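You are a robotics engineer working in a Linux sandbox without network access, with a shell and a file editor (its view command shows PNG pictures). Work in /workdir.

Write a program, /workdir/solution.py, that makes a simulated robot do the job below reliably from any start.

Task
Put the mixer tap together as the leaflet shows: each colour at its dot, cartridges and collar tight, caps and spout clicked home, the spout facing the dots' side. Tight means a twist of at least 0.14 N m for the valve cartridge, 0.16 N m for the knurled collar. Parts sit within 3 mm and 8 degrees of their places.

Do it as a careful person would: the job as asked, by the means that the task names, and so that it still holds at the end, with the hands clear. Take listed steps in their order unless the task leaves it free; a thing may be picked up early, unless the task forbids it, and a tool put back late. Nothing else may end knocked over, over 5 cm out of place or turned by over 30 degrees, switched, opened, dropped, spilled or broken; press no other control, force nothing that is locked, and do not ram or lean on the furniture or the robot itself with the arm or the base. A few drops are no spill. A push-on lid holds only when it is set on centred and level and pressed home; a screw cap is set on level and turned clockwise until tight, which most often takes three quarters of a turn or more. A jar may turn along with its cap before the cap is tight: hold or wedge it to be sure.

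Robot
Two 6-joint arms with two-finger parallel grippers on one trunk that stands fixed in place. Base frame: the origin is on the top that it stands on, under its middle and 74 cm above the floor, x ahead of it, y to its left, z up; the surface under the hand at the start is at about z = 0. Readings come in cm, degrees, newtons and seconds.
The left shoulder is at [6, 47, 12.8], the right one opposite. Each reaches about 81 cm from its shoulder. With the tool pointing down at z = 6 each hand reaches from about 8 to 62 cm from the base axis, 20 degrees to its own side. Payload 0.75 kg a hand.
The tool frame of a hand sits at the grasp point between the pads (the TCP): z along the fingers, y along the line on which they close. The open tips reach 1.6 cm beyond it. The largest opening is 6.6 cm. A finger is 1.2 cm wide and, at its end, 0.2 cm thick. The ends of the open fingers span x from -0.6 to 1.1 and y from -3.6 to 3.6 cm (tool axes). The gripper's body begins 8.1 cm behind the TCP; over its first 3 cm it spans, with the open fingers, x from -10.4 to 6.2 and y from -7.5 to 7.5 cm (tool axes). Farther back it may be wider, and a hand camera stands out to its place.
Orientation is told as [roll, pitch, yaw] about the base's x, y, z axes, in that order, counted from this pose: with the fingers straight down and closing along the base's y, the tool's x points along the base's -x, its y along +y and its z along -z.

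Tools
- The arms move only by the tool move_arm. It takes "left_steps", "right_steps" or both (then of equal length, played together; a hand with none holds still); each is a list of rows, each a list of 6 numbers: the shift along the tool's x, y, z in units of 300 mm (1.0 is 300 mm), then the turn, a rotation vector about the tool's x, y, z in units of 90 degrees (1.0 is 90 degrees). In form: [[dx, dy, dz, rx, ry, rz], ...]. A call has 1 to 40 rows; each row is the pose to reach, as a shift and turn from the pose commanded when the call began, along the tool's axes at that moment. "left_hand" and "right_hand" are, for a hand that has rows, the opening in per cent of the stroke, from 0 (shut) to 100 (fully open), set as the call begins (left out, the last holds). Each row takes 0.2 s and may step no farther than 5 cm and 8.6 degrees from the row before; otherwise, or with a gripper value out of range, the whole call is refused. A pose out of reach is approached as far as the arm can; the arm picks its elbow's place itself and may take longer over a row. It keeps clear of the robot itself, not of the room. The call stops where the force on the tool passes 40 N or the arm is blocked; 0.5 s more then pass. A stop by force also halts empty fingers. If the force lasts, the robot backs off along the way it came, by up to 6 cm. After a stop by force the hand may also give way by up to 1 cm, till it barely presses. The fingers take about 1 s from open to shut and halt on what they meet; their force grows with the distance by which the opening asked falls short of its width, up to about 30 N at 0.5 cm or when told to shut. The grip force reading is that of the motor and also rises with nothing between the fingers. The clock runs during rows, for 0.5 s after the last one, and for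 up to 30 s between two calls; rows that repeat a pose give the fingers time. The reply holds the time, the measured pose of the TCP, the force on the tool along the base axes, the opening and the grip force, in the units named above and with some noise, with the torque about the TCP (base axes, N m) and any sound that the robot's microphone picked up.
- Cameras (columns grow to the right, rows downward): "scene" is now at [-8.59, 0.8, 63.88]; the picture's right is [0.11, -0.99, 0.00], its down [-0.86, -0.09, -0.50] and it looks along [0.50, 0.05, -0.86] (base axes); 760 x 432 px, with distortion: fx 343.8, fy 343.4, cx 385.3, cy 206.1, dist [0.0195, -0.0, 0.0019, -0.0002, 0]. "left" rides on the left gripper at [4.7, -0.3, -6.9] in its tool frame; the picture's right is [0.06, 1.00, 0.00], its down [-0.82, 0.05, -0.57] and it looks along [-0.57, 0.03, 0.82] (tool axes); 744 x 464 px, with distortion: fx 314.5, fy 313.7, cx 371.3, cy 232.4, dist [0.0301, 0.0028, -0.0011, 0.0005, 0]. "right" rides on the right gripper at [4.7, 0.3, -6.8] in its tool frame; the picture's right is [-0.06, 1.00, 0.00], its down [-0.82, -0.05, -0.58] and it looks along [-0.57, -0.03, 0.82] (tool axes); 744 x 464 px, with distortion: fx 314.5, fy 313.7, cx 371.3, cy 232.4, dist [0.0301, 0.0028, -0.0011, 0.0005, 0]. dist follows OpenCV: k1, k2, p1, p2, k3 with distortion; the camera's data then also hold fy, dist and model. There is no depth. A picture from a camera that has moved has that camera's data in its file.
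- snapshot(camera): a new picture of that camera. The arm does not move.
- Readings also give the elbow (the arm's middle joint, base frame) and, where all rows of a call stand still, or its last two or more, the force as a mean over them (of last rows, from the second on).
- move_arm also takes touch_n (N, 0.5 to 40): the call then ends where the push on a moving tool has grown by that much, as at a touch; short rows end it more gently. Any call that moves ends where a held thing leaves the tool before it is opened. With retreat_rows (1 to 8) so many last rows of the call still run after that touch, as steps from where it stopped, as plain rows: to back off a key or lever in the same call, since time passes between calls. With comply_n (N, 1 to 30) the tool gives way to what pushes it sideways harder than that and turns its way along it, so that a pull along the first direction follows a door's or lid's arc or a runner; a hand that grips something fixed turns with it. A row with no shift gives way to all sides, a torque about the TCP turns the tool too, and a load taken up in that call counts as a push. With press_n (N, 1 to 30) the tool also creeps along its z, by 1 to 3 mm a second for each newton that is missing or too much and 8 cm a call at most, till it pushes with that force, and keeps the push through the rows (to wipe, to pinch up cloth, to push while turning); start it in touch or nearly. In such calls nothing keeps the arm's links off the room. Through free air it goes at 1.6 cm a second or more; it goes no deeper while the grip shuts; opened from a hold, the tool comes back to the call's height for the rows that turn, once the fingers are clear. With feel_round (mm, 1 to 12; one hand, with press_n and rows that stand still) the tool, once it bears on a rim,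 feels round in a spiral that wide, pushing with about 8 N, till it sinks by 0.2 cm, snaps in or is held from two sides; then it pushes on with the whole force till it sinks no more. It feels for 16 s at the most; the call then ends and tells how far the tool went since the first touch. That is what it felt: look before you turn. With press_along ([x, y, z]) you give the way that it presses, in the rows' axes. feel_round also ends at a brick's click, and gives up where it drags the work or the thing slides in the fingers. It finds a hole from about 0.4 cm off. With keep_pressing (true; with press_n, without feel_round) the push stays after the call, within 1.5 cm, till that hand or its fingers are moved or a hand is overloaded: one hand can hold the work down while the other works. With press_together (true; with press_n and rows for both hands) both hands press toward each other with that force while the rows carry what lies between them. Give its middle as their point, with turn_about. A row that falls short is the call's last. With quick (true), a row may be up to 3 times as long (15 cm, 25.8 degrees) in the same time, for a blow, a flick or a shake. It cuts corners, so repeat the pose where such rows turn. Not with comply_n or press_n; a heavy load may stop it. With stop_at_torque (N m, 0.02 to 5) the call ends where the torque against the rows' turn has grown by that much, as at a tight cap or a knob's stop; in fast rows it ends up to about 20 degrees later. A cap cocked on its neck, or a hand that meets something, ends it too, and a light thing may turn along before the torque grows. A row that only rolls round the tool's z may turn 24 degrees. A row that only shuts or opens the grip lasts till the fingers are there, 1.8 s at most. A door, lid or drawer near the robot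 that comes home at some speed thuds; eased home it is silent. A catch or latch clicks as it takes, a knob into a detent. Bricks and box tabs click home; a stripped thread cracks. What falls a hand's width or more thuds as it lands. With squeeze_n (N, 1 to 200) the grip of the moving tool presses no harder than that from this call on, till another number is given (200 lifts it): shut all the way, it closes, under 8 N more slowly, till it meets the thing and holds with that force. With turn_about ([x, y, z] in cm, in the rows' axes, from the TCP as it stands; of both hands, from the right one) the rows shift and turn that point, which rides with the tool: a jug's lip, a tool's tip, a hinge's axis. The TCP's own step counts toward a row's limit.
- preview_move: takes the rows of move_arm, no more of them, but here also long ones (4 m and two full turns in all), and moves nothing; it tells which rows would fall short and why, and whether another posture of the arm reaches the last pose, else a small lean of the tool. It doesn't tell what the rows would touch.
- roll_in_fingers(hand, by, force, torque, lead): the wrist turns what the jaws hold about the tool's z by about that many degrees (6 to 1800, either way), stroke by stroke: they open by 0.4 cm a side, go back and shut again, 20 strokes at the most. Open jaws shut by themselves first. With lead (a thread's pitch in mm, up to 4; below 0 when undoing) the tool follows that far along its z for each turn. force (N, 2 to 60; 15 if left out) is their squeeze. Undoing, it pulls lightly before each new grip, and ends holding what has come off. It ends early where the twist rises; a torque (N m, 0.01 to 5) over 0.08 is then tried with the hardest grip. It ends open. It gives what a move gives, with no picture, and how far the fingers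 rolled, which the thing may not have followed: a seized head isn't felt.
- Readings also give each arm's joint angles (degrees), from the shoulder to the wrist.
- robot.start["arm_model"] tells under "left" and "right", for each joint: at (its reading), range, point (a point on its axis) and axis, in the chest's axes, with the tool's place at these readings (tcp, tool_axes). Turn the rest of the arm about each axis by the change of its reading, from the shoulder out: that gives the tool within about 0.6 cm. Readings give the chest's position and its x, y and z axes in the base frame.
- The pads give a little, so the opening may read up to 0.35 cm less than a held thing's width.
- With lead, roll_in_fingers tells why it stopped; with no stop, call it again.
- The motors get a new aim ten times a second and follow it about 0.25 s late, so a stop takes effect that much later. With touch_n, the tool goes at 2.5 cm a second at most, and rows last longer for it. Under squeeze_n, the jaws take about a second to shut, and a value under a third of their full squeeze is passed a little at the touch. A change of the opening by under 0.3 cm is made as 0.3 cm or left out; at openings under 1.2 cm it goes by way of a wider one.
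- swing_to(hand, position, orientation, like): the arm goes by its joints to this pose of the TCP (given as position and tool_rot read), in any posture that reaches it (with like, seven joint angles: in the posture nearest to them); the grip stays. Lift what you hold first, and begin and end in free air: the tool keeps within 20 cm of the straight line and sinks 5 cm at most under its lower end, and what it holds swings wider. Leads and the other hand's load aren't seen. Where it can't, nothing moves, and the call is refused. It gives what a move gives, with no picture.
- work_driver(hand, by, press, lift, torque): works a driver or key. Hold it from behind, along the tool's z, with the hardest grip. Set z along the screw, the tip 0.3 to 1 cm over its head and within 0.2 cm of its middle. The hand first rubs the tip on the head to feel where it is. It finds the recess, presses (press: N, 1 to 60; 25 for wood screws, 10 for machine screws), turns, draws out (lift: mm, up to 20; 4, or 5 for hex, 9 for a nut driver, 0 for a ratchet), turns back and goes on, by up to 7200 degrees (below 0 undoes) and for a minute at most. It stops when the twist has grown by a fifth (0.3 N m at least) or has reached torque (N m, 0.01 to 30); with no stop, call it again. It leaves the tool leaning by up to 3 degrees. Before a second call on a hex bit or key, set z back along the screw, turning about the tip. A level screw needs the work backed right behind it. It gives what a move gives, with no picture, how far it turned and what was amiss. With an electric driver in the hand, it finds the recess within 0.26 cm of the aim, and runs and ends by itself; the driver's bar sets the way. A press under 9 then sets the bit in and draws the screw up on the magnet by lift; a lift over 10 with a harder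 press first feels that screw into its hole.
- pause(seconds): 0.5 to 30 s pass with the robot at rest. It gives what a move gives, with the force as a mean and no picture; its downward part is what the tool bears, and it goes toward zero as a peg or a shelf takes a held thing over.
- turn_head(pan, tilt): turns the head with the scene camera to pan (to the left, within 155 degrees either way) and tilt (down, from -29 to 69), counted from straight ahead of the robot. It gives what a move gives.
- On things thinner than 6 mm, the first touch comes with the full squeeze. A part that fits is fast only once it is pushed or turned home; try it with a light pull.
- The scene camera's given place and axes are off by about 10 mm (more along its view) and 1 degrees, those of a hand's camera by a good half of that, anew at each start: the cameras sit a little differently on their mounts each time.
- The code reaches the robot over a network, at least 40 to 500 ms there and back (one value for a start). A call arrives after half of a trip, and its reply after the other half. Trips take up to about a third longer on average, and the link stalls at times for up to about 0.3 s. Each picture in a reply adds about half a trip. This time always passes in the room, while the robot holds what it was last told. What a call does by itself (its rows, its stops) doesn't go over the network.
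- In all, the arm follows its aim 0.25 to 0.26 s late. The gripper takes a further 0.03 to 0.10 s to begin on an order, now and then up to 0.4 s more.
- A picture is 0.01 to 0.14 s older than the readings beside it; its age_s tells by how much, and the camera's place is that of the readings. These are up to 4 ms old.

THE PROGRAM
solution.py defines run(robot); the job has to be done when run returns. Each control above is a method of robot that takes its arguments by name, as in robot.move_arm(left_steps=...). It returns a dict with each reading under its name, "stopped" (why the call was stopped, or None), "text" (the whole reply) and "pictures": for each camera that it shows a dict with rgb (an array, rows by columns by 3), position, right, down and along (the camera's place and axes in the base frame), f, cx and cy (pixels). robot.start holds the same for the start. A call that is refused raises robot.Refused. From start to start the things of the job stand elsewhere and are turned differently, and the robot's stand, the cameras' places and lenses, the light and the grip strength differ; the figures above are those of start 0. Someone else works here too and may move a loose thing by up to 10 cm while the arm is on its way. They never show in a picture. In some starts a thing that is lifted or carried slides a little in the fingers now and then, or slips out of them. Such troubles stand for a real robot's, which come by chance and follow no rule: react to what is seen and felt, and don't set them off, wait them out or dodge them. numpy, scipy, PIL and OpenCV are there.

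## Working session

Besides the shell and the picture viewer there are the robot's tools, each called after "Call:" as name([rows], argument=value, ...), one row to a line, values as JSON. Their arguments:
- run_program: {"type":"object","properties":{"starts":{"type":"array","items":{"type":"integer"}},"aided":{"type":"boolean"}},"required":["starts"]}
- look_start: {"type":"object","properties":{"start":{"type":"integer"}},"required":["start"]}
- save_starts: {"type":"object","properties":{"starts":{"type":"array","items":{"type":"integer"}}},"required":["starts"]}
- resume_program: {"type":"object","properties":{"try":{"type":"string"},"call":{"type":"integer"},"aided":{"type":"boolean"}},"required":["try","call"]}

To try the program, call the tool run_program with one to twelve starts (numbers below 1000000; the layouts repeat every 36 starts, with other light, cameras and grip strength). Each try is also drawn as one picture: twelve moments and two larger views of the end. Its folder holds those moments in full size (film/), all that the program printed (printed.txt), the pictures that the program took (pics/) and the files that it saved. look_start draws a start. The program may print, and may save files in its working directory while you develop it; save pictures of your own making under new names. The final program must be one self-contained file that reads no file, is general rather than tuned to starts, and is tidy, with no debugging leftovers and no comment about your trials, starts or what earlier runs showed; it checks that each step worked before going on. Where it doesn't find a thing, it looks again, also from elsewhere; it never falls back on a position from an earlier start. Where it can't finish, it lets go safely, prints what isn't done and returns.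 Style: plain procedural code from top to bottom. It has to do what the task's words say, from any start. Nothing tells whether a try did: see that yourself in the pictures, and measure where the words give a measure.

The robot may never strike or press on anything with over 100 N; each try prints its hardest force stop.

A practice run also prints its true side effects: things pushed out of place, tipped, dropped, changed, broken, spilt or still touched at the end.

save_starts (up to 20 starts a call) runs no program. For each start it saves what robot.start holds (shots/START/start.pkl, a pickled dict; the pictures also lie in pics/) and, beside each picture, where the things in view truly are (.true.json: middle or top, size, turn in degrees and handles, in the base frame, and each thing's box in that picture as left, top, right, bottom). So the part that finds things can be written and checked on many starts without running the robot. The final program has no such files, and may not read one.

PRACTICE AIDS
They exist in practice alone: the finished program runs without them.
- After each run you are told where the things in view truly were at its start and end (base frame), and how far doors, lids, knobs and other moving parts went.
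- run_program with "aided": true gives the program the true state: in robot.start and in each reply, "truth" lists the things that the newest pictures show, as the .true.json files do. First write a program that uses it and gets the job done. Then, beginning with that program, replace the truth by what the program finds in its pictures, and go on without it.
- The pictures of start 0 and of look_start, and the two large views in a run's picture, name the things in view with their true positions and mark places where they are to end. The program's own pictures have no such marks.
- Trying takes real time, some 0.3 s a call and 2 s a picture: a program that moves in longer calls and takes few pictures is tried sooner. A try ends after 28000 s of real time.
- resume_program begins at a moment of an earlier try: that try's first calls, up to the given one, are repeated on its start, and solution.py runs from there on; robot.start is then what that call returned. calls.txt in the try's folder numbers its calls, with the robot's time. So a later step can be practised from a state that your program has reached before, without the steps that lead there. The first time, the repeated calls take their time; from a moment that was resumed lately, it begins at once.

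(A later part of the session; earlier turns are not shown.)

```bash
cd /workdir; cat src/e_move.py src/e_plan.py
```

```text
# ---------------------------------------------------------------- moving

SOUNDS = []


def read_tool(hand, reply):
    R = Rotation.from_euler('xyz', reply[hand + '_tool_rot'], degrees=True).as_matrix() @ DOWN
    return frame(R, reply[hand + '_position'])


def take_readings(hand, reply):
    arm = ARM[hand]
    arm['q'] = inverse(hand, read_tool(hand, reply))
    arm['width'] = reply[hand + '_gripper_width']
    arm['force'], arm['torque'] = np.array(reply[hand + '_ft_force']), np.array(reply[hand + '_wrist_torque'])
    SOUNDS.extend(re.findall('snap|pop', ' '.join(re.findall('^heard.*', reply['text'], re.MULTILINE))))


def clicked():
    """Whether the part at hand has snapped home and not popped out since."""
    return SOUNDS[-1:] == ['snap']


def send(robot, hand, steps, **options):
    """One call of move_arm. Returns whether it ran to its end."""
    reply = robot.move_arm(**{hand + '_steps': steps}, **options)
    take_readings(hand, reply)
    load = ARM[hand]['load']
    if load and ('left the tool' in reply['text'] or ARM[hand]['width'] < 0.3 * load['width']):
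        note('  DROPPED', load['name'], (tips(hand) @ load['held'])[:3, 3], ARM[hand]['width'], DEBUG['calls'])  # DEBUG
        load['pose'] = shifted(load['pose'], (tips(hand) @ load['held'] - load['pose'])[:3, 3] * [1, 1, 0])
        load['lost'], ARM[hand]['load'] = True, None
    if reply['stopped'] or 'out of reach' in reply['text']:
        note('STOP', hand, [l for l in reply['text'].splitlines() if not l.startswith(('left_', 'right_', 'time', 'chest', 'head'))])  # DEBUG
        ARM[hand].update(command=ARM[hand]['q'].copy(), adrift=True)
        return False
    return ARM[hand]['load'] is load


def drive(robot, hand, aims):
    """Send the motors through these joint angles, in rows of a size that the robot takes."""
    commands = [ARM[hand]['command']]
    for aim in aims:
        old, new = forward(hand, np.array([commands[-1], aim]))[0]
        rows = int(max(length(new[:3, 3] - old[:3, 3]) / 4.2, length(rotvec(new @ np.linalg.inv(old))) / 7.6)) + 1
        commands += list(np.linspace(commands[-1], aim, rows + 1)[1:])
    poses = forward(hand, np.array(commands))[0]
    for first in range(0, len(poses) - 1, 40):
        steps = np.linalg.inv(poses[first]) @ poses[first + 1:first + 41]
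        if not send(robot, hand, np.c_[steps[:, :3, 3] / 30, rotvec(steps) / 90].tolist()):
            return False
    ARM[hand]['command'] = commands[-1]
    return True


def leads(hand, q):
    """How far each motor's aim has to lead its joint: by the sag under the weight, and either way by the friction."""
    upper, fore, roll, wrist = np.sin(np.radians([q[1] + ELBOW_BEND, q[1] + q[2], q[3], q[4]]))
    weight = 1.27 if ARM[hand]['load'] and ARM[hand]['load']['name'] == 'spout' else 1
    return (weight * np.array([0, -0.82 * upper - 0.62 * fore, -0.5 * fore, 0.5 * fore * roll * wrist, 0, 0]),
            np.array([0.18, 0.42 + 0.68 * abs(upper), 0.43, 0.12, 0.19, 0.16]))


def follow(robot, hand, path):
    """Bring the joints through these angles, and leave them at ease, so that they don't creep on."""
    at, way, aims = ARM[hand]['q'].copy(), np.zeros(6), []
    for q in path:
        moves = np.abs(q - at) > 0.09
        way, at = np.where(moves, np.sign(q - at), way), np.where(moves, q, at)
        sag, friction = leads(hand, at)
        aims.append(at + sag + way * friction)
    q0 = ARM[hand]['q']  # DEBUG
    done = drive(robot, hand, aims + [aims[-1]] * 2 + [at + sag])
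    DEBUG.setdefault('moves', []).append((hand, q0, at, way, ARM[hand]['q'], len(path), ARM[hand]['load'] and ARM[hand]['load']['name'], DEBUG['calls']))  # DEBUG
    return done


def anchor(robot, hand):
    """Rows count from the commanded pose, which can't be read; a swing to where the hand is makes it known."""
    arm = ARM[hand]
    arm['command'], arm['adrift'] = arm['q'] + leads(hand, arm['q'])[0], False
    T = forward(hand, arm['command'])[0]
    orientation = Rotation.from_matrix(T[:3, :3] @ DOWN).as_euler('xyz', degrees=True)
    take_readings(hand, robot.swing_to(hand=hand, position=T[:3, 3].tolist(), orientation=orientation.tolist(),
                                       like=np.insert(arm['command'], 2, 0).tolist()))


def straight(hand, start, goal, step):
    """Joint angles along the straight way between two fingertip frames."""
    move = np.r_[goal[:3, 3] - start[:3, 3], rotvec(goal @ np.linalg.inv(start))]
    share = np.linspace(0, 1, int(max(length(move[:3]) / step, length(move[3:]) / 6)) + 2)[1:, None]
    R = Rotation.from_rotvec(share * move[3:], degrees=True).as_matrix() @ start[:3, :3]
    return joints_for(hand, frame(R, start[:3, 3] + share * move[:3]))


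def sweep(start, goal, step=6.0):
    return np.linspace(start, goal, int(np.abs(goal - start).max() / step) + 2)[1:]


def slide(robot, hand, goal, step=0.6):
    """Move straight. The elbow and the wrist are finer than the shoulder, so they take over its smallest moves."""
    path = straight(hand, tips(hand), goal, step)
    ways = tips(hand, path[-1] + 0.01 * np.eye(6))[:, :3, 3] - tips(hand, path[-1])[:3, 3]
    for joint in (0, 1):
        spared = path[:, joint] - ARM[hand]['q'][joint]
        if np.abs(spared).max() < 0.27:
            path[:, joint] -= spared
            path[:, 2:5] += np.outer(spared, np.linalg.lstsq(ways[2:5].T, ways[joint], rcond=0.1)[0])
    return follow(robot, hand, path)


def settle(robot, hand, goal, within):
    """Move straight, and again if need be, till the fingertips are that close to the goal as seen from above."""
    for _ in range(5):
        if not slide(robot, hand, goal, 0.5):
            return False
        if length((tips(hand) - goal)[:2, 3]) < within:
            break
    return True


def lower(robot, hand, goal):
    """Move down gently, and again if the height isn't right. Returns how far above the goal the hand is held up."""
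    for attempt in range(4):
        if not slide(robot, hand, goal, 0.3):
            return np.inf
        short = (tips(hand) - goal)[2, 3]
        DEBUG['shorts'] = DEBUG.get('shorts', [])[:attempt] + [round(short, 2)]  # DEBUG
        if not 0.12 < abs(short) < 0.7 or short > 0 and attempt == 2:
            break
    return short


def feel_height(robot, hand, touching):
    """Touch a level surface lightly. Returns how much higher the fingertips meet it than at the expected frame."""
    for depth in (0.3, 0.6, 0.9):
        slide(robot, hand, shifted(touching, -depth * UP), 0.3)
        height = (tips(hand) - touching)[2, 3]
        if height + depth > 0.28:
            break
    note('  felt %.2f' % height, depth, ARM[hand]['force'])  # DEBUG
    return height


def relax(robot, hand):
    drive(robot, hand, [ARM[hand]['q'] + leads(hand, ARM[hand]['q'])[0]])


def jaws(robot, hand, width, squeeze=200):
    return send(robot, hand, [[0] * 6], squeeze_n=squeeze, **{hand + '_hand': 100 * min(width / FULL_OPENING, 1)})


def aloft(hand, reach, bearing, height, heading, pitch):
    """Joint angles for a pose that is told from the shoulder, alike for both arms."""
    place = shoulder(hand) * [1, 1, 0] + reach * turn(2, SIDE[hand] * bearing)[:, 0] + height * UP
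    return joints_for(hand, tip_frame(place, SIDE[hand] * (bearing + heading), pitch))


# ---------------------------------------------------------------- keeping clear of things

def block(low, high, spacing):
    """Points that fill a box."""
    axes = [np.linspace(a, b, int((b - a) / spacing) + 2) for a, b in zip(low, high)]
    return np.stack(np.meshgrid(*axes), -1).reshape(-1, 3)


def filling(shape, spacing):
    """Points that fill a shape's solids."""
    points = []
    for s in shape:
        radius = s['radii'][0]
        box = block((-radius, -radius, 0), (radius, radius, s['height']), spacing)
        box[:, :2] *= (np.abs(box[:, :2]).max(1) / np.maximum(length(box[:, :2]), 1e-6))[:, None]
        points.append(carry(s['T'], box))
    return np.concatenate(points)


def furnish():
    """Note what stands still, and the bounds beyond which walls may begin."""
    leaflet, tap = WORLD['leaflet'], WORLD['tap']
    robot_body = [solid(0, 1, 5.5), solid(1, 60, 6.2)]
    for hand in SIDE:
        base = [solid(0, 1.5, 11.1), solid(1.5, 13, 10.6), solid(13, 20, 6.5)]
        robot_body += moved(base, frame(p=shoulder(hand) * [1, 1, 0]))
    stands = [carry(thing['pose'], block((-2.7, -2.7, 0), (2.7, 2.7, 2.6), 0.5))
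              for thing in WORLD['things'] if thing['name'] == 'spout']
    WORLD['fixtures'] = np.concatenate(stands + [
        carry(tap, block(*BOARD, 0.5)), carry(tap, block((-2.9, -10.6, 2.4), (2.9, 10.6, 4.4), 0.5)),
        carry(tap, block((-1.5, -14.2, 0), (1.5, 14.2, 0.7), 0.5)), carry(tap, filling(SHAPES['bosses'], 0.4)),
        carry(WORLD['rack'], block(*RACK, 0.3)), carry(leaflet, block((-SHEET[0] - 0.3, 0, -0.6), SHEET + [0.3, 1, 0], 0.6)),
        filling(robot_body, 1.2)])
    places = np.array([thing['pose'][:3, 3] for thing in WORLD['things']])
    WORLD['bounds'] = [max(places[:, 0].max() + 6, leaflet[0, 3] + 18), max(places[:, 1].max() + 9, 57),
                       max(9 - places[:, 1].min(), 62)]


def obstacles(without=None):
    """Points on everything but the given thing: the fixtures, the parts, and a hand that holds one of them."""
    parts = [carry(thing['pose'], filling(SHAPES[thing['name']], 0.3)) for thing in WORLD['things'] if thing is not without]
    hands = [carry(tips(hand), np.r_[HAND_BODY, finger_points(ARM[hand]['width'])[:, :3]])
             for hand in SIDE if ARM[hand]['load'] and ARM[hand]['load'] is not without]
    return cKDTree(np.concatenate([WORLD['fixtures']] + parts + hands))


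def finger_points(opening):
    """Points on both fingers in the fingertips' frame, each with the distance that counts as a touch."""
    return np.array([[x, side * (opening / 2 + y), -d, 0.15 + 0.08 * taper]
                     for d in np.r_[0:3:0.5, 3:13:1.0] for taper in [min(d, 8.8)] for side in (-1, 1)
                     for x in np.linspace(max(-0.5 - 0.37 * d, -3.4), 0.5 + 0.2 * taper, 3) for y in (0, 0.2 + 0.45 * taper)])


HAND_BODY = np.concatenate([block(low, high, 1.8) for low, high in [
    ((-2.9, -5.4, -12.1), (2.1, 5.4, -8.9)), ((3.8, -2.2, -11.1), (5.8, 2.2, -8.9)),
    ((-11.4, -2.5, -16.1), (-3, 2.5, -11.1)), ((-4.2, -3.8, -21), (3.4, 3.8, -13.5))]])


def distance_to_room(points, room, most):
    ahead, left, right = WORLD['bounds']
    return np.min([room.query(points, distance_upper_bound=most)[0], ahead - points[..., 0],
                   left - points[..., 1], right + points[..., 1]], 0)


def gaps(hand, q, opening, room, load=np.zeros((0, 3))):
    """The room that is left round the arm, the hand and the points of its load, for each set of joint angles."""
    T, fingers = tips(hand, q), finger_points(opening)
    body, elbow = carry(T, HAND_BODY), forward(hand, q)[1]
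    forearm = np.linspace(elbow, T[..., :3, 3] - 21.6 * T[..., :3, 2], 5, axis=-2)
    return np.concatenate([distance_to_room(carry(T, fingers[:, :3]), room, 3) - fingers[:, 3],
                           np.minimum(distance_to_room(body, room, 3.5), body[..., 2] + 0.2) - 0.8,
                           distance_to_room(carry(T, load), room, 2.5) - 0.2,
                           distance_to_room(forearm, room, 7) - 4.5], -1).min(-1).clip(None, 2)


def strain(hand, frames):
    """How awkward it is for an arm to bring its fingertips to these frames; infinite where it can't."""
    q, lean = joints_for(hand, frames), np.degrees(np.arccos(np.clip(-frames[..., 2, 2], -1, 1)))
    spare = np.minimum(q - JOINT_LOW, JOINT_HIGH - q) / [6, 10, 15, 30, 15, 40]
    cost = (np.maximum(1 - spare, 0) ** 2).sum(-1) + (lean / 45) ** 2 + (q[..., 3] / 120) ** 2 + (q[..., 5] / 200) ** 2
    return np.where(in_range(q) & (lean < 57) & (np.abs(frames[..., 2, 1]) < 0.18), cost, np.inf)


def backed(T, cm):
    return T @ frame(p=[0, 0, -cm])


def visit_cost(hand, frames, opening, room, extra=0.0, most=24, limit=np.inf):
    """The cost of coming to each frame, along the tool's axis or from above. Only the cheapest few are checked and count."""
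    stages = np.array([frames, backed(frames, 2), backed(frames, HOVER), shifted(frames, LIFT * UP)])
    rough, cost = strain(hand, stages).max(0) + extra, np.full(len(frames), np.inf)
    best = [k for k in np.argsort(rough)[:most] if rough[k] < limit]
    if best:
        gap = gaps(hand, joints_for(hand, stages[:, best]), opening, room).min(0)
        cost[best] = rough[best] + np.where(gap > 0.1, 5 * np.maximum(1 - gap / 1.3, 0) ** 2, np.inf)
    return cost


def raised(hand, q, height):
    """The joint angles with the fingertips at least that high, and drawn in as far as that needs."""
    T = tips(hand, q)
    inward = (shoulder(hand) - T[:3, 3]) * [1, 1, 0]
    shifts = max(height - T[2, 3], 0) * UP + np.arange(0, 20, 2)[:, None] * inward / length(inward)
    choices = joints_for(hand, shifted(T, shifts))
    return choices[in_range(choices, 0.5).argmax()] if in_range(choices, 0.5).any() and T[2, 3] < height else q


def route(hand, goal, opening, room, load):
    """The lowest way to the joint angles that keeps well clear of everything: its corners, and whether it is free."""
    start, routes = ARM[hand]['q'], []
    vias = [[raised(hand, start, height), raised(hand, goal, height)] for height in (0, 6, 9, 12, 15, 19, 23, 26)]
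    vias += [[via[0], aloft(hand, *middle), via[1]] for via in vias[2::2] for middle in WAYPOINTS]
    for via in vias:
        corners = [start] + via + [goal]
        q = np.concatenate([sweep(a, b, 1.5) for a, b in zip(corners, corners[1:])])
        T, gap = tips(hand, q), gaps(hand, q, opening, room, load)
        gap = np.minimum(gap, carry(T, np.r_[load, [[0, 0, 0]]])[..., 2].min(-1))
        ends = np.minimum(length(T[:, :3, 3] - T[0, :3, 3]) / 5 + gap[0], length(T[:, :3, 3] - T[-1, :3, 3]) / 5 + gap[-1])
        lack = np.maximum(np.minimum(ends - 0.3, 1.9) - gap, 0)
        routes.append((np.sum(lack ** 3), corners[1:], np.all((gap > 0) | (lack < 0.3))))
        DEBUG['lack'] = routes[-1] is min(routes, key=lambda r: r[0]) and (lack.max(), gap[lack.argmax()]) or DEBUG['lack']  # DEBUG
        if lack.max() == 0:
            break
    return min(routes, key=lambda r: r[0])[1:]


# ---------------------------------------------------------------- choosing grips and ways

def tips_over(name):
    return 'cartridge' in name or name == 'shroud'


def grips(name):
    """The ways to hold a thing, each with the fingertips' frame in the thing's and a rank: 0 if it can be fitted from
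    that grip, 1 if it can only be put elsewhere, 2 if that is a makeshift for tight places."""
    part, found = PARTS[name], []

    def add(rank, point, heading, pitch, width, cost, room=1.4, bite=0.3):
        found.append({'T': backed(tip_frame(point, heading, pitch), -bite), 'heading': heading, 'width': width,
                      'opening': min(width + room, FULL_OPENING), 'rank': rank, 'cost': cost})
    if name == 'spout':
        for heading in (0, 180):
            for pitch in range(-55, 46, 5):
                add(0, arch(75), heading, pitch, part['width'], 0, bite=1.0)
        return found
    for pitch in range(-180, 180, 5) if tips_over(name) else range(-55, 46, 5):
        rise = (0.3 + 0.3 * abs(np.sin(np.radians(pitch)))) * UP
        point, heading = part['tip'] * UP + rise, 45 * (name == 'handle')
        if name == 'handle' and abs(pitch) > 15:
            add(1, 0.6 * UP + rise, 0, pitch, 5.5, 1)
        elif pitch % 10 == 0 or abs(pitch) > 30:
            add(int(abs(pitch) > 10), point, heading, pitch, part['width'], abs(pitch) / 40 * (abs(pitch) <= 10))
            for skew in (0,) if 'cartridge' in name or abs(pitch) > 55 else (-5, 0, 5):
                add(2, point, heading + skew, pitch, part['width'], 1, room=0.7)
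        if 'cartridge' in name and abs(pitch) <= 90:
            add(2, 4.4 * UP, 0, pitch, 0.8, 1, room=0.8)
        if 'cartridge' in name and abs(pitch) >= 90:
            add(2, 0.15 * UP, 0, pitch, 1.8, 2, room=0.8)
        if 'cartridge' in name and abs(pitch) == 90:
            add(2, 1.8 * UP, 0, pitch, part['width'], 4, room=0.8, bite=-0.3)
        for heading in [*range(-30, 31, 15), *range(150, 211, 15)] if name == 'handle' and pitch % 10 == 5 else ():
            add(2, [2.4, 0, 0.45] + rise, heading, pitch, 1.1, 2, room=1.0)
        for heading in (90, -90) if name == 'base ring' and pitch % 10 == 5 else ():
            add(2, point + [1.95, 0, 0], heading, pitch, 0.7, 2, room=1.0)
    return found


def symmetries(name):
    return yawed({'handle': range(0, 360, 90), 'spout': [0]}.get(name, range(0, 360, 15)))


def fitting(hand, boss, name, grip, room):
    """The cost of fitting a thing from this grip, and the thing's turn about its boss as it goes on."""
    part = PARTS[name]
    if name == 'spout':
        turns = np.arange(0, 360, 10)
        frames = shifted(WORLD['tap'] @ yawed(turns), (part['release'] + 1.6) * UP) @ grip['T']
        cost = visit_cost(hand, frames, grip['opening'], room, np.abs(turns - 180) / 180)
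        return cost.min(), turns[cost.argmin()]
    if (hand, boss) not in WORLD['seats']:
        return np.inf, 0
    angle = SIDE[hand] * WORKING_HEADING - grip['heading']
    heights = np.outer([part['release'], part['rims'][0] + ENTRY], UP)
    return strain(hand, shifted(WORLD['seats'][hand, boss] @ yawed(angle), heights) @ grip['T']).max(), angle


def resting_places(name, boss, room):
    """Free places on the table, each with the cost of getting the thing on from there to its boss: first upright ones;
    then, for a thing that can't be stood up from where it lies, ones from which it can."""
    spots = TABLE[::8, ::8][open_table()[::8, ::8]]
    free = room.query(spots + UP)[0] - max(length(filling(SHAPES[name], 1)[:, :2]))
    keep = (free > 1.8) & (spots[:, 0] > 8) & (spots[:, 0] < 50) & (np.abs(spots[:, 1]) < 42)
    spots, crowding = spots[keep], 3 * np.maximum(1 - free[keep] / 5, 0) ** 2
    onward = np.full(len(spots), np.inf)
    for hand in [hand for hand in SIDE if (hand, boss) in WORLD['seats']]:
        frames = tip_frame(spots + (PARTS[name]['tip'] + HOVER) * UP, SIDE[hand] * WORKING_HEADING)
        onward = np.minimum(onward, np.maximum(strain(hand, frames), strain(hand, shifted(frames, -HOVER * UP))) * 2)
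    ready, turns = np.isfinite(onward), symmetries(name)
    onward[~ready] = 8 + 0.2 * cKDTree(spots[ready]).query(spots[~ready])[0]
    yield (frame(p=spots)[:, None] @ turns).reshape(-1, 4, 4), np.repeat(onward + crowding, len(turns))
    if tips_over(name):
        lying = (frame(p=spots[crowding < 0.5])[:, None] @ resting_poses(name)[:24:2]).reshape(-1, 4, 4)
        frames, opening = lying @ tip_frame((PARTS[name]['tip'] + 0.35) * UP, 180, 40), PARTS[name]['width'] + 1.8
        righting = np.min([visit_cost(hand, frames, opening, room, most=200) for hand in SIDE], 0)
        yield (lying[:, None] @ yawed([0, 180])).reshape(-1, 4, 4), np.repeat(righting + 8, 2)


def plan(thing, boss):
    """The best next move for a thing: a hand, a grip, the turn of the thing within its symmetry, and either nothing more,
    to fit it at once, or a place on the table from where it can be taken better."""
    name, room, picks = thing['name'], obstacles(thing), []
    turns, best, on_table = symmetries(name), {'cost': np.inf}, thing['pose'][2, 3] < 4
    for rank, good_enough in enumerate([RELAY_COST, 3 * RELAY_COST, np.inf]):
        for hand in SIDE:
            for grip in [grip for grip in grips(name) if grip['rank'] == rank]:
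                frames = thing['pose'] @ turns @ grip['T']
                cost = visit_cost(hand, frames, grip['opening'], room, grip['cost'] + setbacks(thing, hand, frames), limit=best['cost'])
                if cost.min() < best['cost']:
                    picks.append({'cost': cost.min(), 'hand': hand, 'grip': grip, 'turn': turns[cost.argmin()], 'place': None})
                    onward, angle = fitting(hand, boss, name, grip, room) if rank == 0 and on_table else (np.inf, 0)
                    best = min(best, dict(picks[-1], cost=cost.min() + onward, angle=angle), key=lambda move: move['cost'])
        for places, onward in resting_places(name, boss, room) if rank and name != 'spout' else ():
            for move in sorted(picks, key=lambda move: move['cost']):
                allowed = best['cost'] - RELAY_COST - move['cost']
                worth, grip = onward < allowed, move['grip']
                if worth.any():
                    cost = visit_cost(move['hand'], places[worth] @ grip['T'], grip['opening'], room, onward[worth], 60, allowed)
                    if cost.min() < allowed:
                        best = dict(move, cost=RELAY_COST + move['cost'] + cost.min(), place=places[worth][cost.argmin()])
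            if 'hand' in best:
                break
        if best['cost'] < good_enough:
            return best
    return None


def plan_swivel(spout, angle):
    """The hand and the grip that can turn the fitted spout farthest toward that angle, and by how much."""
    room, angles, choices = obstacles(spout), np.linspace(0, angle, int(abs(angle) / 10) + 2), []
    for hand in SIDE:
        for grip in grips('spout'):
            cost = np.maximum.accumulate(visit_cost(hand, spout['pose'] @ yawed(angles) @ grip['T'], grip['opening'], room))
            cost += np.abs(angle - angles) / 10 + 3 * (angles != angle) + setbacks(spout, hand, spout['pose'] @ grip['T'][None])
            choices.append({'cost': cost.min(), 'hand': hand, 'grip': grip, 'turn': np.eye(4), 'angle': angles[cost.argmin()]})
    return min([move for move in choices if np.isfinite(move['cost'])], key=lambda move: move['cost'], default=None)


def viewpoints(hand, point):
    """Two postures in which a hand's camera looks down aslant at a point, from different sides."""
    headings, pitches, away = [values.ravel() for values in np.meshgrid(np.arange(0, 360, 10), [-40, -48, -56], [15, 17.5, 20, 23])]
    eyes = point - away[:, None] * turn(2, headings)[..., 0] + 8.5 * UP
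    frames = tip_frame(eyes, headings, pitches) @ frame(p=ARM[hand]['tips'][:3, 3] - ARM[hand]['mount'][:3, 3])
    cost = strain(hand, frames) + away / 4
    gap = gaps(hand, joints_for(hand, frames[np.isfinite(cost)]), FULL_OPENING, obstacles())
    cost[np.isfinite(cost)] += np.where(gap > 0.7, 2 * (2 - gap), np.inf)
    pairs = cost[:, None] + cost + 12 * np.cos(np.radians(headings[:, None] - headings)) ** 2
    best = sorted(np.unravel_index(pairs.argmin(), pairs.shape), key=lambda k: -cost[k])
    return list(joints_for(hand, frames[best])) if np.isfinite(pairs.min()) else []


def setbacks(thing, hand, frames):
    """An extra cost for grips like those that failed on this thing where it lies."""
    cost = np.zeros(len(frames))
    for other, T in thing.get('failed', []):
        near = np.exp(-(length((frames - T)[:, :3, 3]) / 1.5) ** 2)
        cost += near * (2 + 5 * (other == hand) * np.exp(-(length(rotvec(frames @ np.linalg.inv(T))) / 20) ** 2))
    return cost
```

```bash
cd /workdir; cat src/a_base.py src/c_shapes.py src/d_find.py
```

```text
import re

import cv2
import numpy as np
from scipy.optimize import least_squares
from scipy.sparse import coo_matrix
from scipy.sparse.csgraph import connected_components
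from scipy.spatial import cKDTree
from scipy.spatial.transform import Rotation

# ---------------------------------------------------------------- arm geometry (cm, degrees)

SIDE = {'left': -1, 'right': 1}
UPPER_ARM, FOREARM, HAND_LENGTH, ELBOW_BEND = 30.585, 30.0, 19.97, 11.23
JOINT_LOW = np.array([-60, -100, 24, -150, 12, -170])
JOINT_HIGH = np.array([74.5, 67, 168, 150, 122, 170])
FULL_OPENING = 6.6
DOWN = np.diag([-1.0, 1.0, -1.0])
UP = np.array([0.0, 0.0, 1.0])
ARM = {}


def turn(axis, degrees):
    """Rotation matrices about the x, y or z axis (0, 1, 2)."""
    angle = np.radians(degrees)
    i, j = (axis + 1) % 3, (axis + 2) % 3
    R = np.zeros(np.shape(angle) + (3, 3))
    R[..., axis, axis] = 1
    R[..., i, i] = R[..., j, j] = np.cos(angle)
    R[..., j, i] = np.sin(angle)
    R[..., i, j] = -np.sin(angle)
    return R


def frame(R=np.eye(3), p=(0, 0, 0)):
    T = np.zeros(np.broadcast_shapes(np.shape(R)[:-2], np.shape(p)[:-1]) + (4, 4))
    T[..., :3, :3], T[..., :3, 3], T[..., 3, 3] = R, p, 1
    return T


def twist(v):
    """The frame given by a shift and a rotation vector."""
    return frame(Rotation.from_rotvec(v[3:6], degrees=True).as_matrix(), v[:3])


def rotvec(R):
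    return Rotation.from_matrix(R[..., :3, :3]).as_rotvec(degrees=True)


def carry(T, points):
    return points @ np.swapaxes(T[..., :3, :3], -1, -2) + T[..., None, :3, 3]


def shifted(T, shift):
    return frame(p=shift) @ T


def length(v):
    return np.linalg.norm(v, axis=-1)


def wrap(degrees, period=360):
    return (degrees + period / 2) % period - period / 2


def heading_of(T):
    return np.degrees(np.arctan2(T[..., 1, 0], T[..., 0, 0]))


def tip_frame(p, heading, pitch=0.0):
    """Fingertips at p, closing level and across the heading; a negative pitch leans them along it."""
    return frame(turn(2, heading) @ turn(1, pitch) @ DOWN, p)


def shoulder(hand):
    return np.array([6.0, -47.0 * SIDE[hand], 12.8])


def forward(hand, q):
    """Tool frame and elbow for the joint angles q."""
    s = SIDE[hand]
    plane = turn(2, s * q[..., 0])
    fore = plane @ turn(1, q[..., 1] + q[..., 2])
    R = fore @ turn(2, s * q[..., 3]) @ turn(1, q[..., 4]) @ turn(2, s * q[..., 5])
    elbow = shoulder(hand) + UPPER_ARM * (plane @ turn(1, q[..., 1] + ELBOW_BEND))[..., 2]
    return frame(R, elbow + FOREARM * fore[..., 2] + HAND_LENGTH * R[..., 2]), elbow


def inverse(hand, T):
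    """Joint angles for tool frames, elbow up; what lies beyond reach gets a stretched elbow."""
    s = SIDE[hand]
    wrist = T[..., :3, 3] - HAND_LENGTH * T[..., :3, 2] - shoulder(hand)
    heading = np.degrees(np.arctan2(wrist[..., 1], wrist[..., 0]))
    bend = np.arccos(np.clip((length(wrist) ** 2 - UPPER_ARM ** 2 - FOREARM ** 2) / (2 * UPPER_ARM * FOREARM), -1, 1))
    lean = np.degrees(np.arctan2(length(wrist[..., :2]), wrist[..., 2])
                      - np.arctan2(FOREARM * np.sin(bend), UPPER_ARM + FOREARM * np.cos(bend)))
    bend = np.degrees(bend)
    M = np.swapaxes(turn(2, heading) @ turn(1, lean + bend), -1, -2) @ T[..., :3, :3]
    return np.stack([s * heading, lean - ELBOW_BEND, bend + ELBOW_BEND,
                     s * np.degrees(np.arctan2(M[..., 1, 2], M[..., 0, 2])),
                     np.degrees(np.arccos(np.clip(M[..., 2, 2], -1, 1))),
                     s * np.degrees(np.arctan2(M[..., 2, 1], -M[..., 2, 0]))], -1)


def flange(hand, q):
    """Where the tool truly is for the joint readings q."""
    return ARM[hand]['base'] @ forward(hand, q + ARM[hand]['offset'])[0]


def tips(hand, q=None):
    return flange(hand, ARM[hand]['q'] if q is None else q) @ ARM[hand]['tips']


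def joints_for(hand, T):
    arm = ARM[hand]
    return inverse(hand, np.linalg.inv(arm['base']) @ T @ np.linalg.inv(arm['tips'])) - arm['offset']


def in_range(q, spare=0.0):
    return ((q > JOINT_LOW + spare) & (q < JOINT_HIGH - spare)).all(-1)


# ---------------------------------------------------------------- the things, as sets of round solids

def solid(start, end, radius, colour='chrome', hole=0.0, taper=None, rims=True):
    """A cylinder or cone between two points; plain numbers are heights on the z axis."""
    start, end = [np.array(p, float) if np.ndim(p) else p * UP for p in (start, end)]
    axis = (end - start) / length(end - start)
    across = np.cross([0.36, 0.48, 0.8], axis)
    across /= length(across)
    return {'T': frame(np.c_[across, np.cross(axis, across), axis], start), 'height': length(end - start),
            'radii': (radius, taper or radius), 'hole': hole, 'colour': colour, 'rims': rims}


def moved(shape, T):
    return [dict(s, T=T @ s['T']) for s in shape]


def arch(degrees):
    return np.array([ARCH_RADIUS * (1 - np.cos(np.radians(degrees))), 0, ARCH_HEIGHT + ARCH_RADIUS * np.sin(np.radians(degrees))])


ARCH_RADIUS, ARCH_HEIGHT, BOSS_SPACING = 4.3, 10.2, 7.5
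SHAPES = {
    'seat seal': [solid(0, 0.8, 0.9, 'black', 0.42)],
    'base ring': [solid(0, 0.8, 2.3, 'black', 1.6)],
    'shroud': [solid(0, 3.0, 2.0, hole=1.6), solid(3.0, 3.4, 2.0, hole=0.5, taper=1.6)],
    'handle': [solid(0, 1.6, 1.1, hole=0.52)] + [
        solid(UP + a * d, UP + b * d, r, rims=False) for d in turn(2, np.arange(4) * 90)[..., 0]
        for a, b, r in ((1.1, 2.0, 0.35), (2.05, 2.75, 0.52))],
    'strainer': [solid(0, 0.8, 1.25, 'green')],
    'bush': [solid(0, 1.4, 1.25, 'white', 0.95)],
    'spout seal': [solid(0, 0.8, 1.25, 'orange', 0.97)],
    'collar': [solid(0, 1.2, 2.2, hole=1.85), solid(1.2, 1.8, 2.2, hole=0.98, taper=2.12)],
    'spout': [solid(2.6, 3.5, 1.3), solid(3.5, ARCH_HEIGHT, 0.9, rims=False),
              solid(arch(180), arch(180) - 2.7 * UP, 0.95, rims=False)]
    + [solid(arch(a), arch(a + 20), 0.9, rims=False) for a in range(0, 180, 20)],
    'spigot': [solid(0.2, 2.6, 0.85, 'brass'), solid(2.6, 3.5, 1.3), solid(3.5, ARCH_HEIGHT, 0.9, rims=False)],
    'stand': [solid(0, 2.6, 2.5, 'dark')],
    'middle boss': [solid(4.4, 7.4, 1.77, 'brass', 1.37)],
}
for tint in ('red', 'blue'):
    SHAPES[tint + ' boss'] = [solid(4.4, 6.4, 1.46, 'brass', 1.04)]
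    SHAPES[tint + ' cap'] = [solid(0, 0.8, 0.9, tint), solid(0.8, 1.2, 0.9, tint, taper=0.7)]
    SHAPES[tint + ' cartridge'] = [solid(0, 1.2, 0.9, 'brass'), solid(1.2, 2.4, 1.35, 'brass'),
                                   solid(2.4, 3.0, 1.2, tint), solid(3.0, 5.8, 0.4, 'brass')]
SHAPES['bosses'] = (SHAPES['middle boss'] + moved(SHAPES['red boss'], frame(p=[0, BOSS_SPACING, 0]))
                    + moved(SHAPES['blue boss'], frame(p=[0, -BOSS_SPACING, 0])))


# ---------------------------------------------------------------- finding shapes in pictures

# Mean and spread of log(red / green), log(green / blue) and log brightness, as compared with the table.
COLOURS = {
    'wood': [[0.10, 0.16, 0.0], [0.08, 0.15, 0.3]], 'dark': [[0.15, 0.12, -0.8], [0.12, 0.17, 0.35]],
    'black': [[-0.08, -0.08, -0.7], [0.1, 0.12, 0.55]], 'white': [[-0.06, -0.08, 0.35], [0.08, 0.1, 0.3]],
    'green': [[-0.75, 0.45, -0.3], [0.2, 0.2, 0.6]], 'orange': [[0.42, 0.54, -0.1], [0.12, 0.17, 0.35]],
    'brass': [[0.22, 0.95, -0.4], [0.13, 0.3, 0.45]], 'red': [[0.85, 0.1, -0.45], [0.3, 0.18, 0.55]],
    'blue': [[-0.52, -0.68, -0.25], [0.22, 0.2, 0.5]],
}
LABEL = {name: k + 1 for k, name in enumerate(COLOURS)}


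def prepare(view):
    """Add to a view the direction of its edges and its colours as compared with the table's."""
    if 'edges' in view:
        return view
    view['clear'] = clear_pixels(view)
    log = np.log(cv2.GaussianBlur(view['rgb'].astype(np.float32), (0, 0), 0.8) + 10)
    gx, gy = cv2.Sobel(log, -1, 1, 0) / 8, cv2.Sobel(log, -1, 0, 1) / 8
    xx, yy, xy = (gx * gx).mean(2), (gy * gy).mean(2), (gx * gy).mean(2)
    edges = np.dstack([xx - yy, 2 * xy]) * (view['clear'] / (xx + yy + 0.045 ** 2))[..., None]
    view['edges'] = np.round(edges * 127).astype(np.int16)
    colours = np.dstack([log[..., 0] - log[..., 1], log[..., 1] - log[..., 2], log.mean(2)])
    small, weight = colours[2::4, 2::4], view['clear'][2::4, 2::4]
    weight = weight * np.exp(-((small[..., :2] - [0.26, 0.36]) ** 2 / [0.15 ** 2, 0.2 ** 2]).sum(2)).astype(np.float32) + np.float32(1e-9)
    table = cv2.GaussianBlur(small * weight[..., None], (0, 0), 15) / cv2.GaussianBlur(weight, (0, 0), 15)[..., None]
    colours -= cv2.resize(table, colours.shape[1::-1]) * np.float32([0.5, 0.5, 1])
    misfit = [(((colours - mean) / spread) ** 2) @ np.float32([0.5] * 3) + np.log(spread).sum()
              for mean, spread in np.float32(list(COLOURS.values()))]
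    view['colours'] = (np.argmin(misfit, 0) + 1).astype(np.uint8) * view['clear']
    return view


def hidden(points, eye, shape):
    """Which points some solid of the shape hides from the eye."""
    T = np.array([s['T'] for s in shape])
    p = (points - T[:, None, :3, 3]) @ T[:, :3, :3]
    d = ((eye - points) / length(eye - points)[:, None]) @ T[:, :3, :3] + 1e-9
    height, outer, hole = np.array([[s['height'], min(s['radii']), s['hole']] for s in shape]).T[..., None]
    ends = np.sort([-p[..., 2] / d[..., 2], (height - p[..., 2]) / d[..., 2]], 0)
    a, b, c = (d[..., :2] ** 2).sum(2), (p * d)[..., :2].sum(2), (p[..., :2] ** 2).sum(2)
    inside = []
    for radius in (outer - 0.03, hole + 0.03 * (hole > 0)):
        half = np.sqrt(np.maximum(b * b - a * (c - radius ** 2), 0))
        inside.append(np.maximum(np.minimum((half - b) / a, ends[1]) - np.maximum((-half - b) / a, np.maximum(ends[0], 0)), 0))
    return (inside[0] - inside[1] > 0.06).any(0)


def outline(shape, eye, spacing, others=()):
    """What the eye sees of a shape: edge points with their directions, and surface points with their colours."""
    edges, skin, colours = [], [], []
    for s in shape:
        (r0, r1), height, hole = s['radii'], s['height'], s['hole']
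        angles = np.linspace(0, 2 * np.pi, max(int(6.3 * r0 / spacing), 8), endpoint=False)
        out, onward = [np.c_[np.cos(a), np.sin(a), 0 * a] for a in (angles, angles + np.pi / 2)]
        e = (eye - s['T'][:3, 3]) @ s['T'][:3, :3]
        found = []
        if s['rims']:
            found = [[r * out + z * UP, onward] for r, z in ((r0, 0), (r1, height))[r0 != r1:]]
            found += [[hole * out + height * (e[2] > 0) * UP, onward]] * (hole > 0)
        share = (np.arange(int(height / spacing + 0.5))[:, None] + 0.5) / max(int(height / spacing + 0.5), 1)
        if r0 == r1 and length(e[:2]) > 1.2 * r0:
            for a in np.arctan2(e[1], e[0]) + np.array([-1, 1]) * np.arccos(r0 / length(e[:2])):
                found.append([[r0 * np.cos(a), r0 * np.sin(a), 0] + share * height * UP, 0 * share + UP])
        edges += [np.stack([carry(s['T'], p), d @ s['T'][:3, :3].T], 1) for p, d in found]
        if s['colour'] != 'chrome':
            top = out[::2] * (r1 + hole) / 2 + height * (e[2] > 0) * UP
            side = out[out @ e > 0.35 * length(e)] * (r0 + r1) / 2 + height / 2 * UP
            skin.append(carry(s['T'], np.r_[top[:len(top) * int(abs(e[2]) > 0.3 * length(e))], side]))
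            colours += [LABEL[s['colour']]] * len(skin[-1])
    edges, skin = np.concatenate(edges), np.concatenate(skin + [np.zeros((0, 3))])
    seen = ~hidden(np.r_[edges[:, 0], skin], eye, list(shape) + list(others))
    return edges[seen[:len(edges)]], skin[seen[len(edges):]], np.array(colours)[seen[len(edges):]]


def likeness(shape, poses, views, others=(), spacing=0.3):
    """How well the views show the shape at each of some nearby poses, by edges and colours: 0 to 1."""
    middle, sums, weights = poses[len(poses) // 2], np.zeros((2, len(poses))), np.zeros((2, 1))
    back = np.linalg.inv(middle)
    for view in views:
        edges, skin, colours = outline(shape, carry(back, view['T'][None, :3, 3])[0], spacing, moved(others, back))
        at = project(view, carry(middle, np.r_[edges[:, 0], skin]))
        clear = sample(prepare(view)['clear'], at) > 0
        along = project(view, carry(middle, edges[:, 0] + 0.01 * edges[:, 1])) - at[:len(edges)]
        angle = 2 * np.arctan2(along[:, 1], along[:, 0])
        pixels = project(view, carry(poses, np.r_[edges[:, 0], skin]))
        across = -np.c_[np.cos(angle), np.sin(angle)] * clear[:len(edges), None] / 127
        sums[0] += (sample(view['edges'], pixels[:, :len(edges)]) * across).sum((1, 2))
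        sums[1] += (sample(view['colours'], pixels[:, len(edges):]) == colours) @ (1.0 * clear[len(edges):])
        weights[:, 0] += clear[:len(edges)].sum(), clear[len(edges):].sum()
    edges, colours = (sums + [[0], [1]]) / (weights + [[8], [1]])
    return edges * (0.3 + 0.7 * colours)


def fit(shape, pose, views, spans, step, others=(), rounds=3):
    """Search round a pose for the best likeness. Each span is a shift and a turn about the pose's origin, either way."""
    spans = np.array(spans, float)
    size = max(length(s['T'][:3, 3]) + s['radii'][0] for s in shape)
    reach = length(spans[:, :3]) + np.radians(length(spans[:, 3:])) * size
    for _ in range(rounds):
        counts = np.ceil(reach / step - 1e-6).astype(int)
        grid = np.stack(np.meshgrid(*[np.linspace(-1, 1, 2 * n + 1) for n in counts], indexing='ij'), -1).reshape(-1, len(spans)) @ spans
        poses = frame(Rotation.from_rotvec(grid[:, 3:], degrees=True).as_matrix() @ pose[:3, :3], pose[:3, 3] + grid[:, :3])
        scores = likeness(shape, poses, views, others, np.clip(3 * step, 0.15, 0.5))
        pose, spans, reach, step = poses[scores.argmax()], spans / counts[:, None] * 0.8, reach / counts * 0.8, step * 0.4
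    return pose, scores.max()


def sliding(cm, degrees=0):
    """Spans for a thing that slides, and perhaps turns, on a level surface."""
    return [[cm, 0, 0, 0, 0, 0], [0, cm, 0, 0, 0, 0]] + [[0, 0, 0, 0, 0, degrees]] * (degrees > 0)


def best_views(views, point, count):
    """The views that show the surroundings of a point largest."""
    around = point + 1.2 * turn(2, np.arange(4) * 90)[..., 0]
    views = [v for v in views if sample(prepare(v)['clear'], project(v, around)).all() and v['T'][2, 3] > point[2] + 3]
    return sorted(views, key=lambda v: length(v['T'][:3, 3] - point) ** 2 / (v['T'][2, 3] - point[2]))[:count]


def plan_view(views, grid):
    """For level points: how much the views show there of edges (0) and of each colour (its label)."""
    total, weights = np.zeros(grid.shape[:2] + (len(LABEL) + 1,)), 1e-9
    for view in views:
        pixels, sight = project(prepare(view), grid), view['T'][:3, 3] - grid
        labels = sample(view['colours'], pixels)
        weight = (labels > 0) * np.maximum(sight[..., 2] / length(sight) - 0.4, 0) / length(sight)
        shares = 1.0 * (labels[..., None] == np.arange(len(LABEL) + 1))
        shares[..., 0] = length(sample(view['edges'], pixels) / 127)
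        total, weights = total + shares * weight[..., None], weights + weight
    return total / weights[..., None]


# ---------------------------------------------------------------- finding the things on the table

CELL = 0.3
TABLE = np.stack(np.meshgrid(np.arange(-6, 70, CELL), np.arange(-56, 70, CELL), [0.0], indexing='ij'), -1)[:, :, 0]
BOARD = np.array([[-5.1, -12, 0], [4.2, 12, 2.4]])
SHEET = np.array([21, 29.7, 0])  # the leaflet's upper corner
RACK = np.array([[-2, -7.5, 0], [2, 7.5, 1.3]])
TYPICAL_LIKENESS = {'strainer': 0.7, 'spout seal': 0.65, 'red cartridge': 0.35, 'blue cartridge': 0.35, 'red cap': 0.6,
                    'blue cap': 0.6, 'base ring': 0.5, 'seat seal': 0.65, 'collar': 0.58, 'handle': 0.42, 'shroud': 0.53,
                    'bush': 0.65, 'spout': 0.4}
LANDMARKS = ['strainer', 'spout seal', 'red cap', 'blue cap'] + ['seat seal', 'base ring'] * 2
WORLD = {}


def blurred(image, cm):
    return cv2.GaussianBlur(image, (0, 0), cm / CELL)


def peaks(evidence, count, apart):
    """The places on the table with the most evidence."""
    evidence, least, spots = evidence.copy(), 0.02 * evidence.max(), []
    while len(spots) < count and evidence.max() > least:
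        spots.append(TABLE.reshape(-1, 3)[evidence.argmax()])
        evidence[length(TABLE - spots[-1]) < apart] = 0
    return spots


def patches(image, size):
    return np.maximum(blurred(image, size) - blurred(image, size + 2), 0)


def likely_spots(name, plan, cells, count, thorough):
    """Where the plan view has a patch of edges and of the colours that suit a thing; for chrome, or to be thorough,
    also where it has edges of any colour, or crisp ones."""
    shape = SHAPES['stand' if name == 'spout' else name]
    size, labels = 0.8 * max(s['radii'][0] for s in shape), {LABEL[s['colour']] for s in shape if s['colour'] in LABEL}
    edges, spots = patches(plan[..., 0], size) * cells, []
    if labels:
        spots += peaks(edges * np.prod([patches(plan[..., label], size) for label in labels], 0), count, 2)
    if thorough or not labels:
        crisp = patches(np.abs(plan[..., 0] - blurred(plan[..., 0], 0.5)), 1.2)
        spots += peaks(edges, 2 * count, 2) + peaks(crisp * cells, count, 2)
    return spots


def yawed(angles):
    return frame(turn(2, np.array(angles, float)))


def resting_poses(name):
    """The ways in which a thing may be lying about, with its middle over the origin."""
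    if 'cartridge' in name:
        return np.r_[yawed(range(0, 360, 15)) @ frame(turn(1, 90), [-2.9, 0, 1.35]), yawed([0])]
    if name == 'shroud':
        return np.r_[yawed(range(0, 360, 15)) @ frame(turn(1, 90), [-2, 0, 1.95]), yawed([0]), [frame(DOWN, 3.4 * UP)]]
    if name == 'spout':
        return yawed(range(0, 360, 10)) @ frame(turn(1, 3), [-0.07, 0, 0])
    return yawed({'handle': range(0, 90, 10), 'bosses': range(-90, 90, 6)}.get(name, [0]))


def recognise(name, spot, views, reach=1.0):
    """The likeliest pose of a thing near a spot, and its likeness."""
    shape, near, rests = SHAPES[name], best_views(views, spot, 4), resting_poses(name)
    core = [s for s in shape if length(s['T'][:2, 3]) + length(s['T'][:2, 2]) < 0.01]
    if name in ('handle', 'spout'):
        pose, score = fit(core, frame(p=spot), near, sliding(reach), 0.2, rounds=1)
        spot, reach = pose[:3, 3], 0.2
        if score < 0.15:
            return pose, 0
    pose = max((fit(shape, shifted(rest, spot), near, sliding(reach), 0.2, rounds=1) for rest in rests), key=lambda f: f[1])[0]
    return fit(shape, pose, near, sliding(0.3, 6 * (len(rests) > 1)), 0.12)


def middle_of(name, pose):
    return carry(pose, np.mean([s['T'][:3, 3] + s['T'][:3, 2] * s['height'] / 2 for s in SHAPES[name]], 0)[None])[0]


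def sight_landmarks(views, things, reach):
    """Sightings of the things' middles, each measured in one view alone, and their heights."""
    sightings, heights = [], {}
    for thing in things:
        name, pose, landmark, rows = thing['name'], thing['pose'], -1 - len(heights), []
        for view in best_views(views, pose[:3, 3], 10):
            own, score = fit(SHAPES[name], pose, [view], sliding(reach), 0.15)
            seen = (middle_of(name, own) - view['T'][:3, 3]) @ view['T'][:3, :3]
            if score > 0.4:
                rows.append([view['number'], landmark, *(seen[:2] / seen[2])])
        if len(rows) >= 2:
            sightings, heights[landmark] = sightings + rows, middle_of(name, pose)[2]
    return np.array(sightings).reshape(-1, 4), heights


def find_leaflet(points):
    """The leaflet's frame (x along its foot from its middle, y up its face), from the features on it."""
    points = points[points[:, 2] > 1]
    trios = points[np.random.default_rng(0).integers(len(points), size=(400, 3))]
    normals = np.cross(trios[:, 1] - trios[:, 0], trios[:, 2] - trios[:, 0])
    flat = np.abs(((points - trios[:, :1]) * normals[:, None]).sum(2)) < 0.4 * length(normals)[:, None]
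    points = points[flat[flat.sum(1).argmax()]]
    normal = np.linalg.svd(points - points.mean(0))[2][2]
    normal *= np.sign(normal[2])
    foot = np.cross(UP, normal) / length(normal[:2])
    slope = np.cross(normal, foot)
    ends = np.percentile((points - points.mean(0)) @ foot, [1.5, 98.5])
    origin = points.mean(0) + foot * ends.mean() - slope * points[:, 2].mean() / slope[2]
    WORLD['leaflet'] = frame(np.c_[foot, slope, normal], origin)


def centre_leaflet(views):
    """Shift the leaflet's frame along its foot till both side edges lie on steps from white to the browner room."""
    shifts, steps = np.arange(-4, 4, 0.1), 0
    for way in (-1, 1):
        strip = carry(WORLD['leaflet'], np.stack(np.meshgrid(shifts + way * SHEET[0], np.arange(1, 14, 0.5), [0]), -1)[:, :, 0])
        for view in views:
            pixels = project(view, strip)
            colours, seen = np.log(sample(view['rgb'], pixels) + 10.0), sample(prepare(view)['clear'], pixels)
            paleness = 2 * colours[..., 2] - colours[..., 0]
            steps += way * ((paleness[:, :-6] - paleness[:, 6:]).clip(-0.4, 0.4) * seen[:, :-6] * seen[:, 6:]).sum(0)
    WORLD['leaflet'] = WORLD['leaflet'] @ frame(p=[shifts[steps.argmax() + 3], 0, 0])


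def within(T, low, high):
    """The cells of the table within a rectangle that lies along the x axis of T."""
    offset = (TABLE - T[:3, 3]) @ turn(2, heading_of(T))[:, :2]
    return ((offset > low) & (offset < high)).all(-1)


def open_table():
    """The cells of the table where loose things can lie."""
    cells = ~within(WORLD['leaflet'], [1 - SHEET[0], 0], [SHEET[0] - 1, 40]) & (length(TABLE) > 6)
    for hand in SIDE:
        offset = (TABLE - shoulder(hand))[..., :2]
        cells &= (length(offset) > 11.5) & ((offset[..., 0] > 0) | (offset[..., 1] * SIDE[hand] > 8))
    for name, corners in (('tap', BOARD), ('rack', RACK)):
        if name in WORLD:
            cells &= ~within(WORLD[name], *corners[:, :2])
    return cells


def find_tap(views):
    """The tap's frame, with the dots toward -x, and the side of each colour."""
    brass = blurred(plan_view(views, TABLE + 5.5 * UP)[..., LABEL['brass']] * open_table(), 1.2)
    tap, score = max((recognise('bosses', spot, views, 1.6) for spot in peaks(brass, 7, 4)), key=lambda f: f[1])
    for pose in tap @ yawed([0, 180]):
        dots = carry(pose, np.array([[[-4 + dx, y, 2.4] for dx in (-0.4, 0, 0.4)] for y in (-BOSS_SPACING, BOSS_SPACING)]))
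        shares = plan_view(views, dots).mean(1)[:, [LABEL['red'], LABEL['blue']]]
        red = int(shares[1, 0] + shares[0, 1] > shares[0, 0] + shares[1, 1])
        if score > 0.15 and min(shares[red, 0], shares[1 - red, 1]) > 0.15:
            WORLD.update(tap=pose, bosses={'red': (2 * red - 1) * BOSS_SPACING, 'blue': (1 - 2 * red) * BOSS_SPACING, 'middle': 0})
    DEBUG['tap'] = score, shares  # DEBUG


def find_rack(views):
    """The frame of the low rack: where edges best make up all four sides of its outline."""
    edges = plan_view(views, TABLE + RACK[1, 2] * UP)[..., 0]
    edges, half, tries = (edges - blurred(edges, 1)) * open_table(), RACK[1, :2], []
    for yaw in range(-90, 90, 3):
        offset = CELL * np.stack(np.meshgrid(*[np.arange(-28, 29)] * 2, indexing='ij'), -1) @ turn(2, yaw)[:2, :2]
        sides = [(np.abs(offset[..., k] - way * half[k]) < 0.35) & (np.abs(offset[..., 1 - k]) < half[1 - k])
                 for k in (0, 1) for way in (-1, 1)]
        sides = np.array([cv2.filter2D(edges, -1, side / side.sum()) for side in sides])
        score = sides.min(0) + sides.mean(0)
        tries.append((score.max(), frame(turn(2, yaw), TABLE.reshape(-1, 3)[score.argmax()])))
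    DEBUG['rack'] = max(t[0] for t in tries)  # DEBUG
    rough, corners = max(tries, key=lambda t: t[0])[1], RACK[1] * [[1, 1, 1], [1, -1, 1], [-1, -1, 1], [-1, 1, 1]]
    brim = [solid(a, b, 0.02, rims=False) for a, b in zip(corners, np.roll(corners, 1, 0))]
    WORLD['rack'] = fit(brim, rough, best_views(views, rough[:3, 3], 8), sliding(0.6, 5), 0.15)[0]
    DEBUG['rough'] = rough  # DEBUG


def footprint(name, pose, margin):
    """The cells of the table under and round a thing."""
    cells = np.zeros(TABLE.shape[:2], bool)
    for s in moved(SHAPES[name], pose):
        for point in carry(s['T'], np.linspace(0, s['height'], 3)[:, None] * UP):
            cells |= length((TABLE - point)[..., :2]) < s['radii'][0] + margin
    return cells


def find_things(views, names, known=(), area=True, count=10, standards=(0.75, 0.45)):
    """Search the table for things of these names, apart from the known ones: first for those that show clearly, then
    more thoroughly, and asking for less likeness, for the rest. Returns those that were found."""
    missing, found, plans, tries = list(names), list(known), {}, []
    for thorough, standard in enumerate(standards):
        cells = open_table() & area
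        for thing in found:
            cells &= ~footprint(thing['name'], thing['pose'], 0.3)
        for name in dict.fromkeys(missing):
            level = 3.2 if name == 'shroud' else 1.1
            if level not in plans:
                plans[level] = plan_view(views, TABLE + level * UP)
            spots = likely_spots(name, plans[level], cells, count, thorough)
            tries += [(*recognise(name, spot, views, 1.8), name) for spot in spots]
        DEBUG['tries'] = tries  # DEBUG
        for pose, score, name in sorted(tries, key=lambda t: -t[1] / TYPICAL_LIKENESS[t[2]]):
            apart = all(length((middle_of(name, pose) - middle_of(thing['name'], thing['pose']))[:2]) > 2.2 for thing in found)
            if name in missing and apart and score > standard * TYPICAL_LIKENESS[name]:
                found.append({'name': name, 'pose': pose})
                found[-1]['score'] = score / TYPICAL_LIKENESS[name]  # DEBUG
                missing.remove(name)
    return found[len(known):]


def calibrate(views):
    """Work out both arms' errors from the survey: by the fingers, by features, and by parts of known height."""
    for hand in SIDE:
        sight_fingers(hand, [view for view in views if view['hand'] == hand])
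    for number, view in enumerate(views):
        view['number'] = number
    features = match_features(views)
    find_leaflet(adjust(views, features, {}))
    for reach in (2, 0.6):
        sightings, heights = sight_landmarks(views, find_things(views, LANDMARKS, count=4, standards=[0.45]), reach)
        find_leaflet(adjust(views, np.r_[features, sightings], heights))
    centre_leaflet(views)
```

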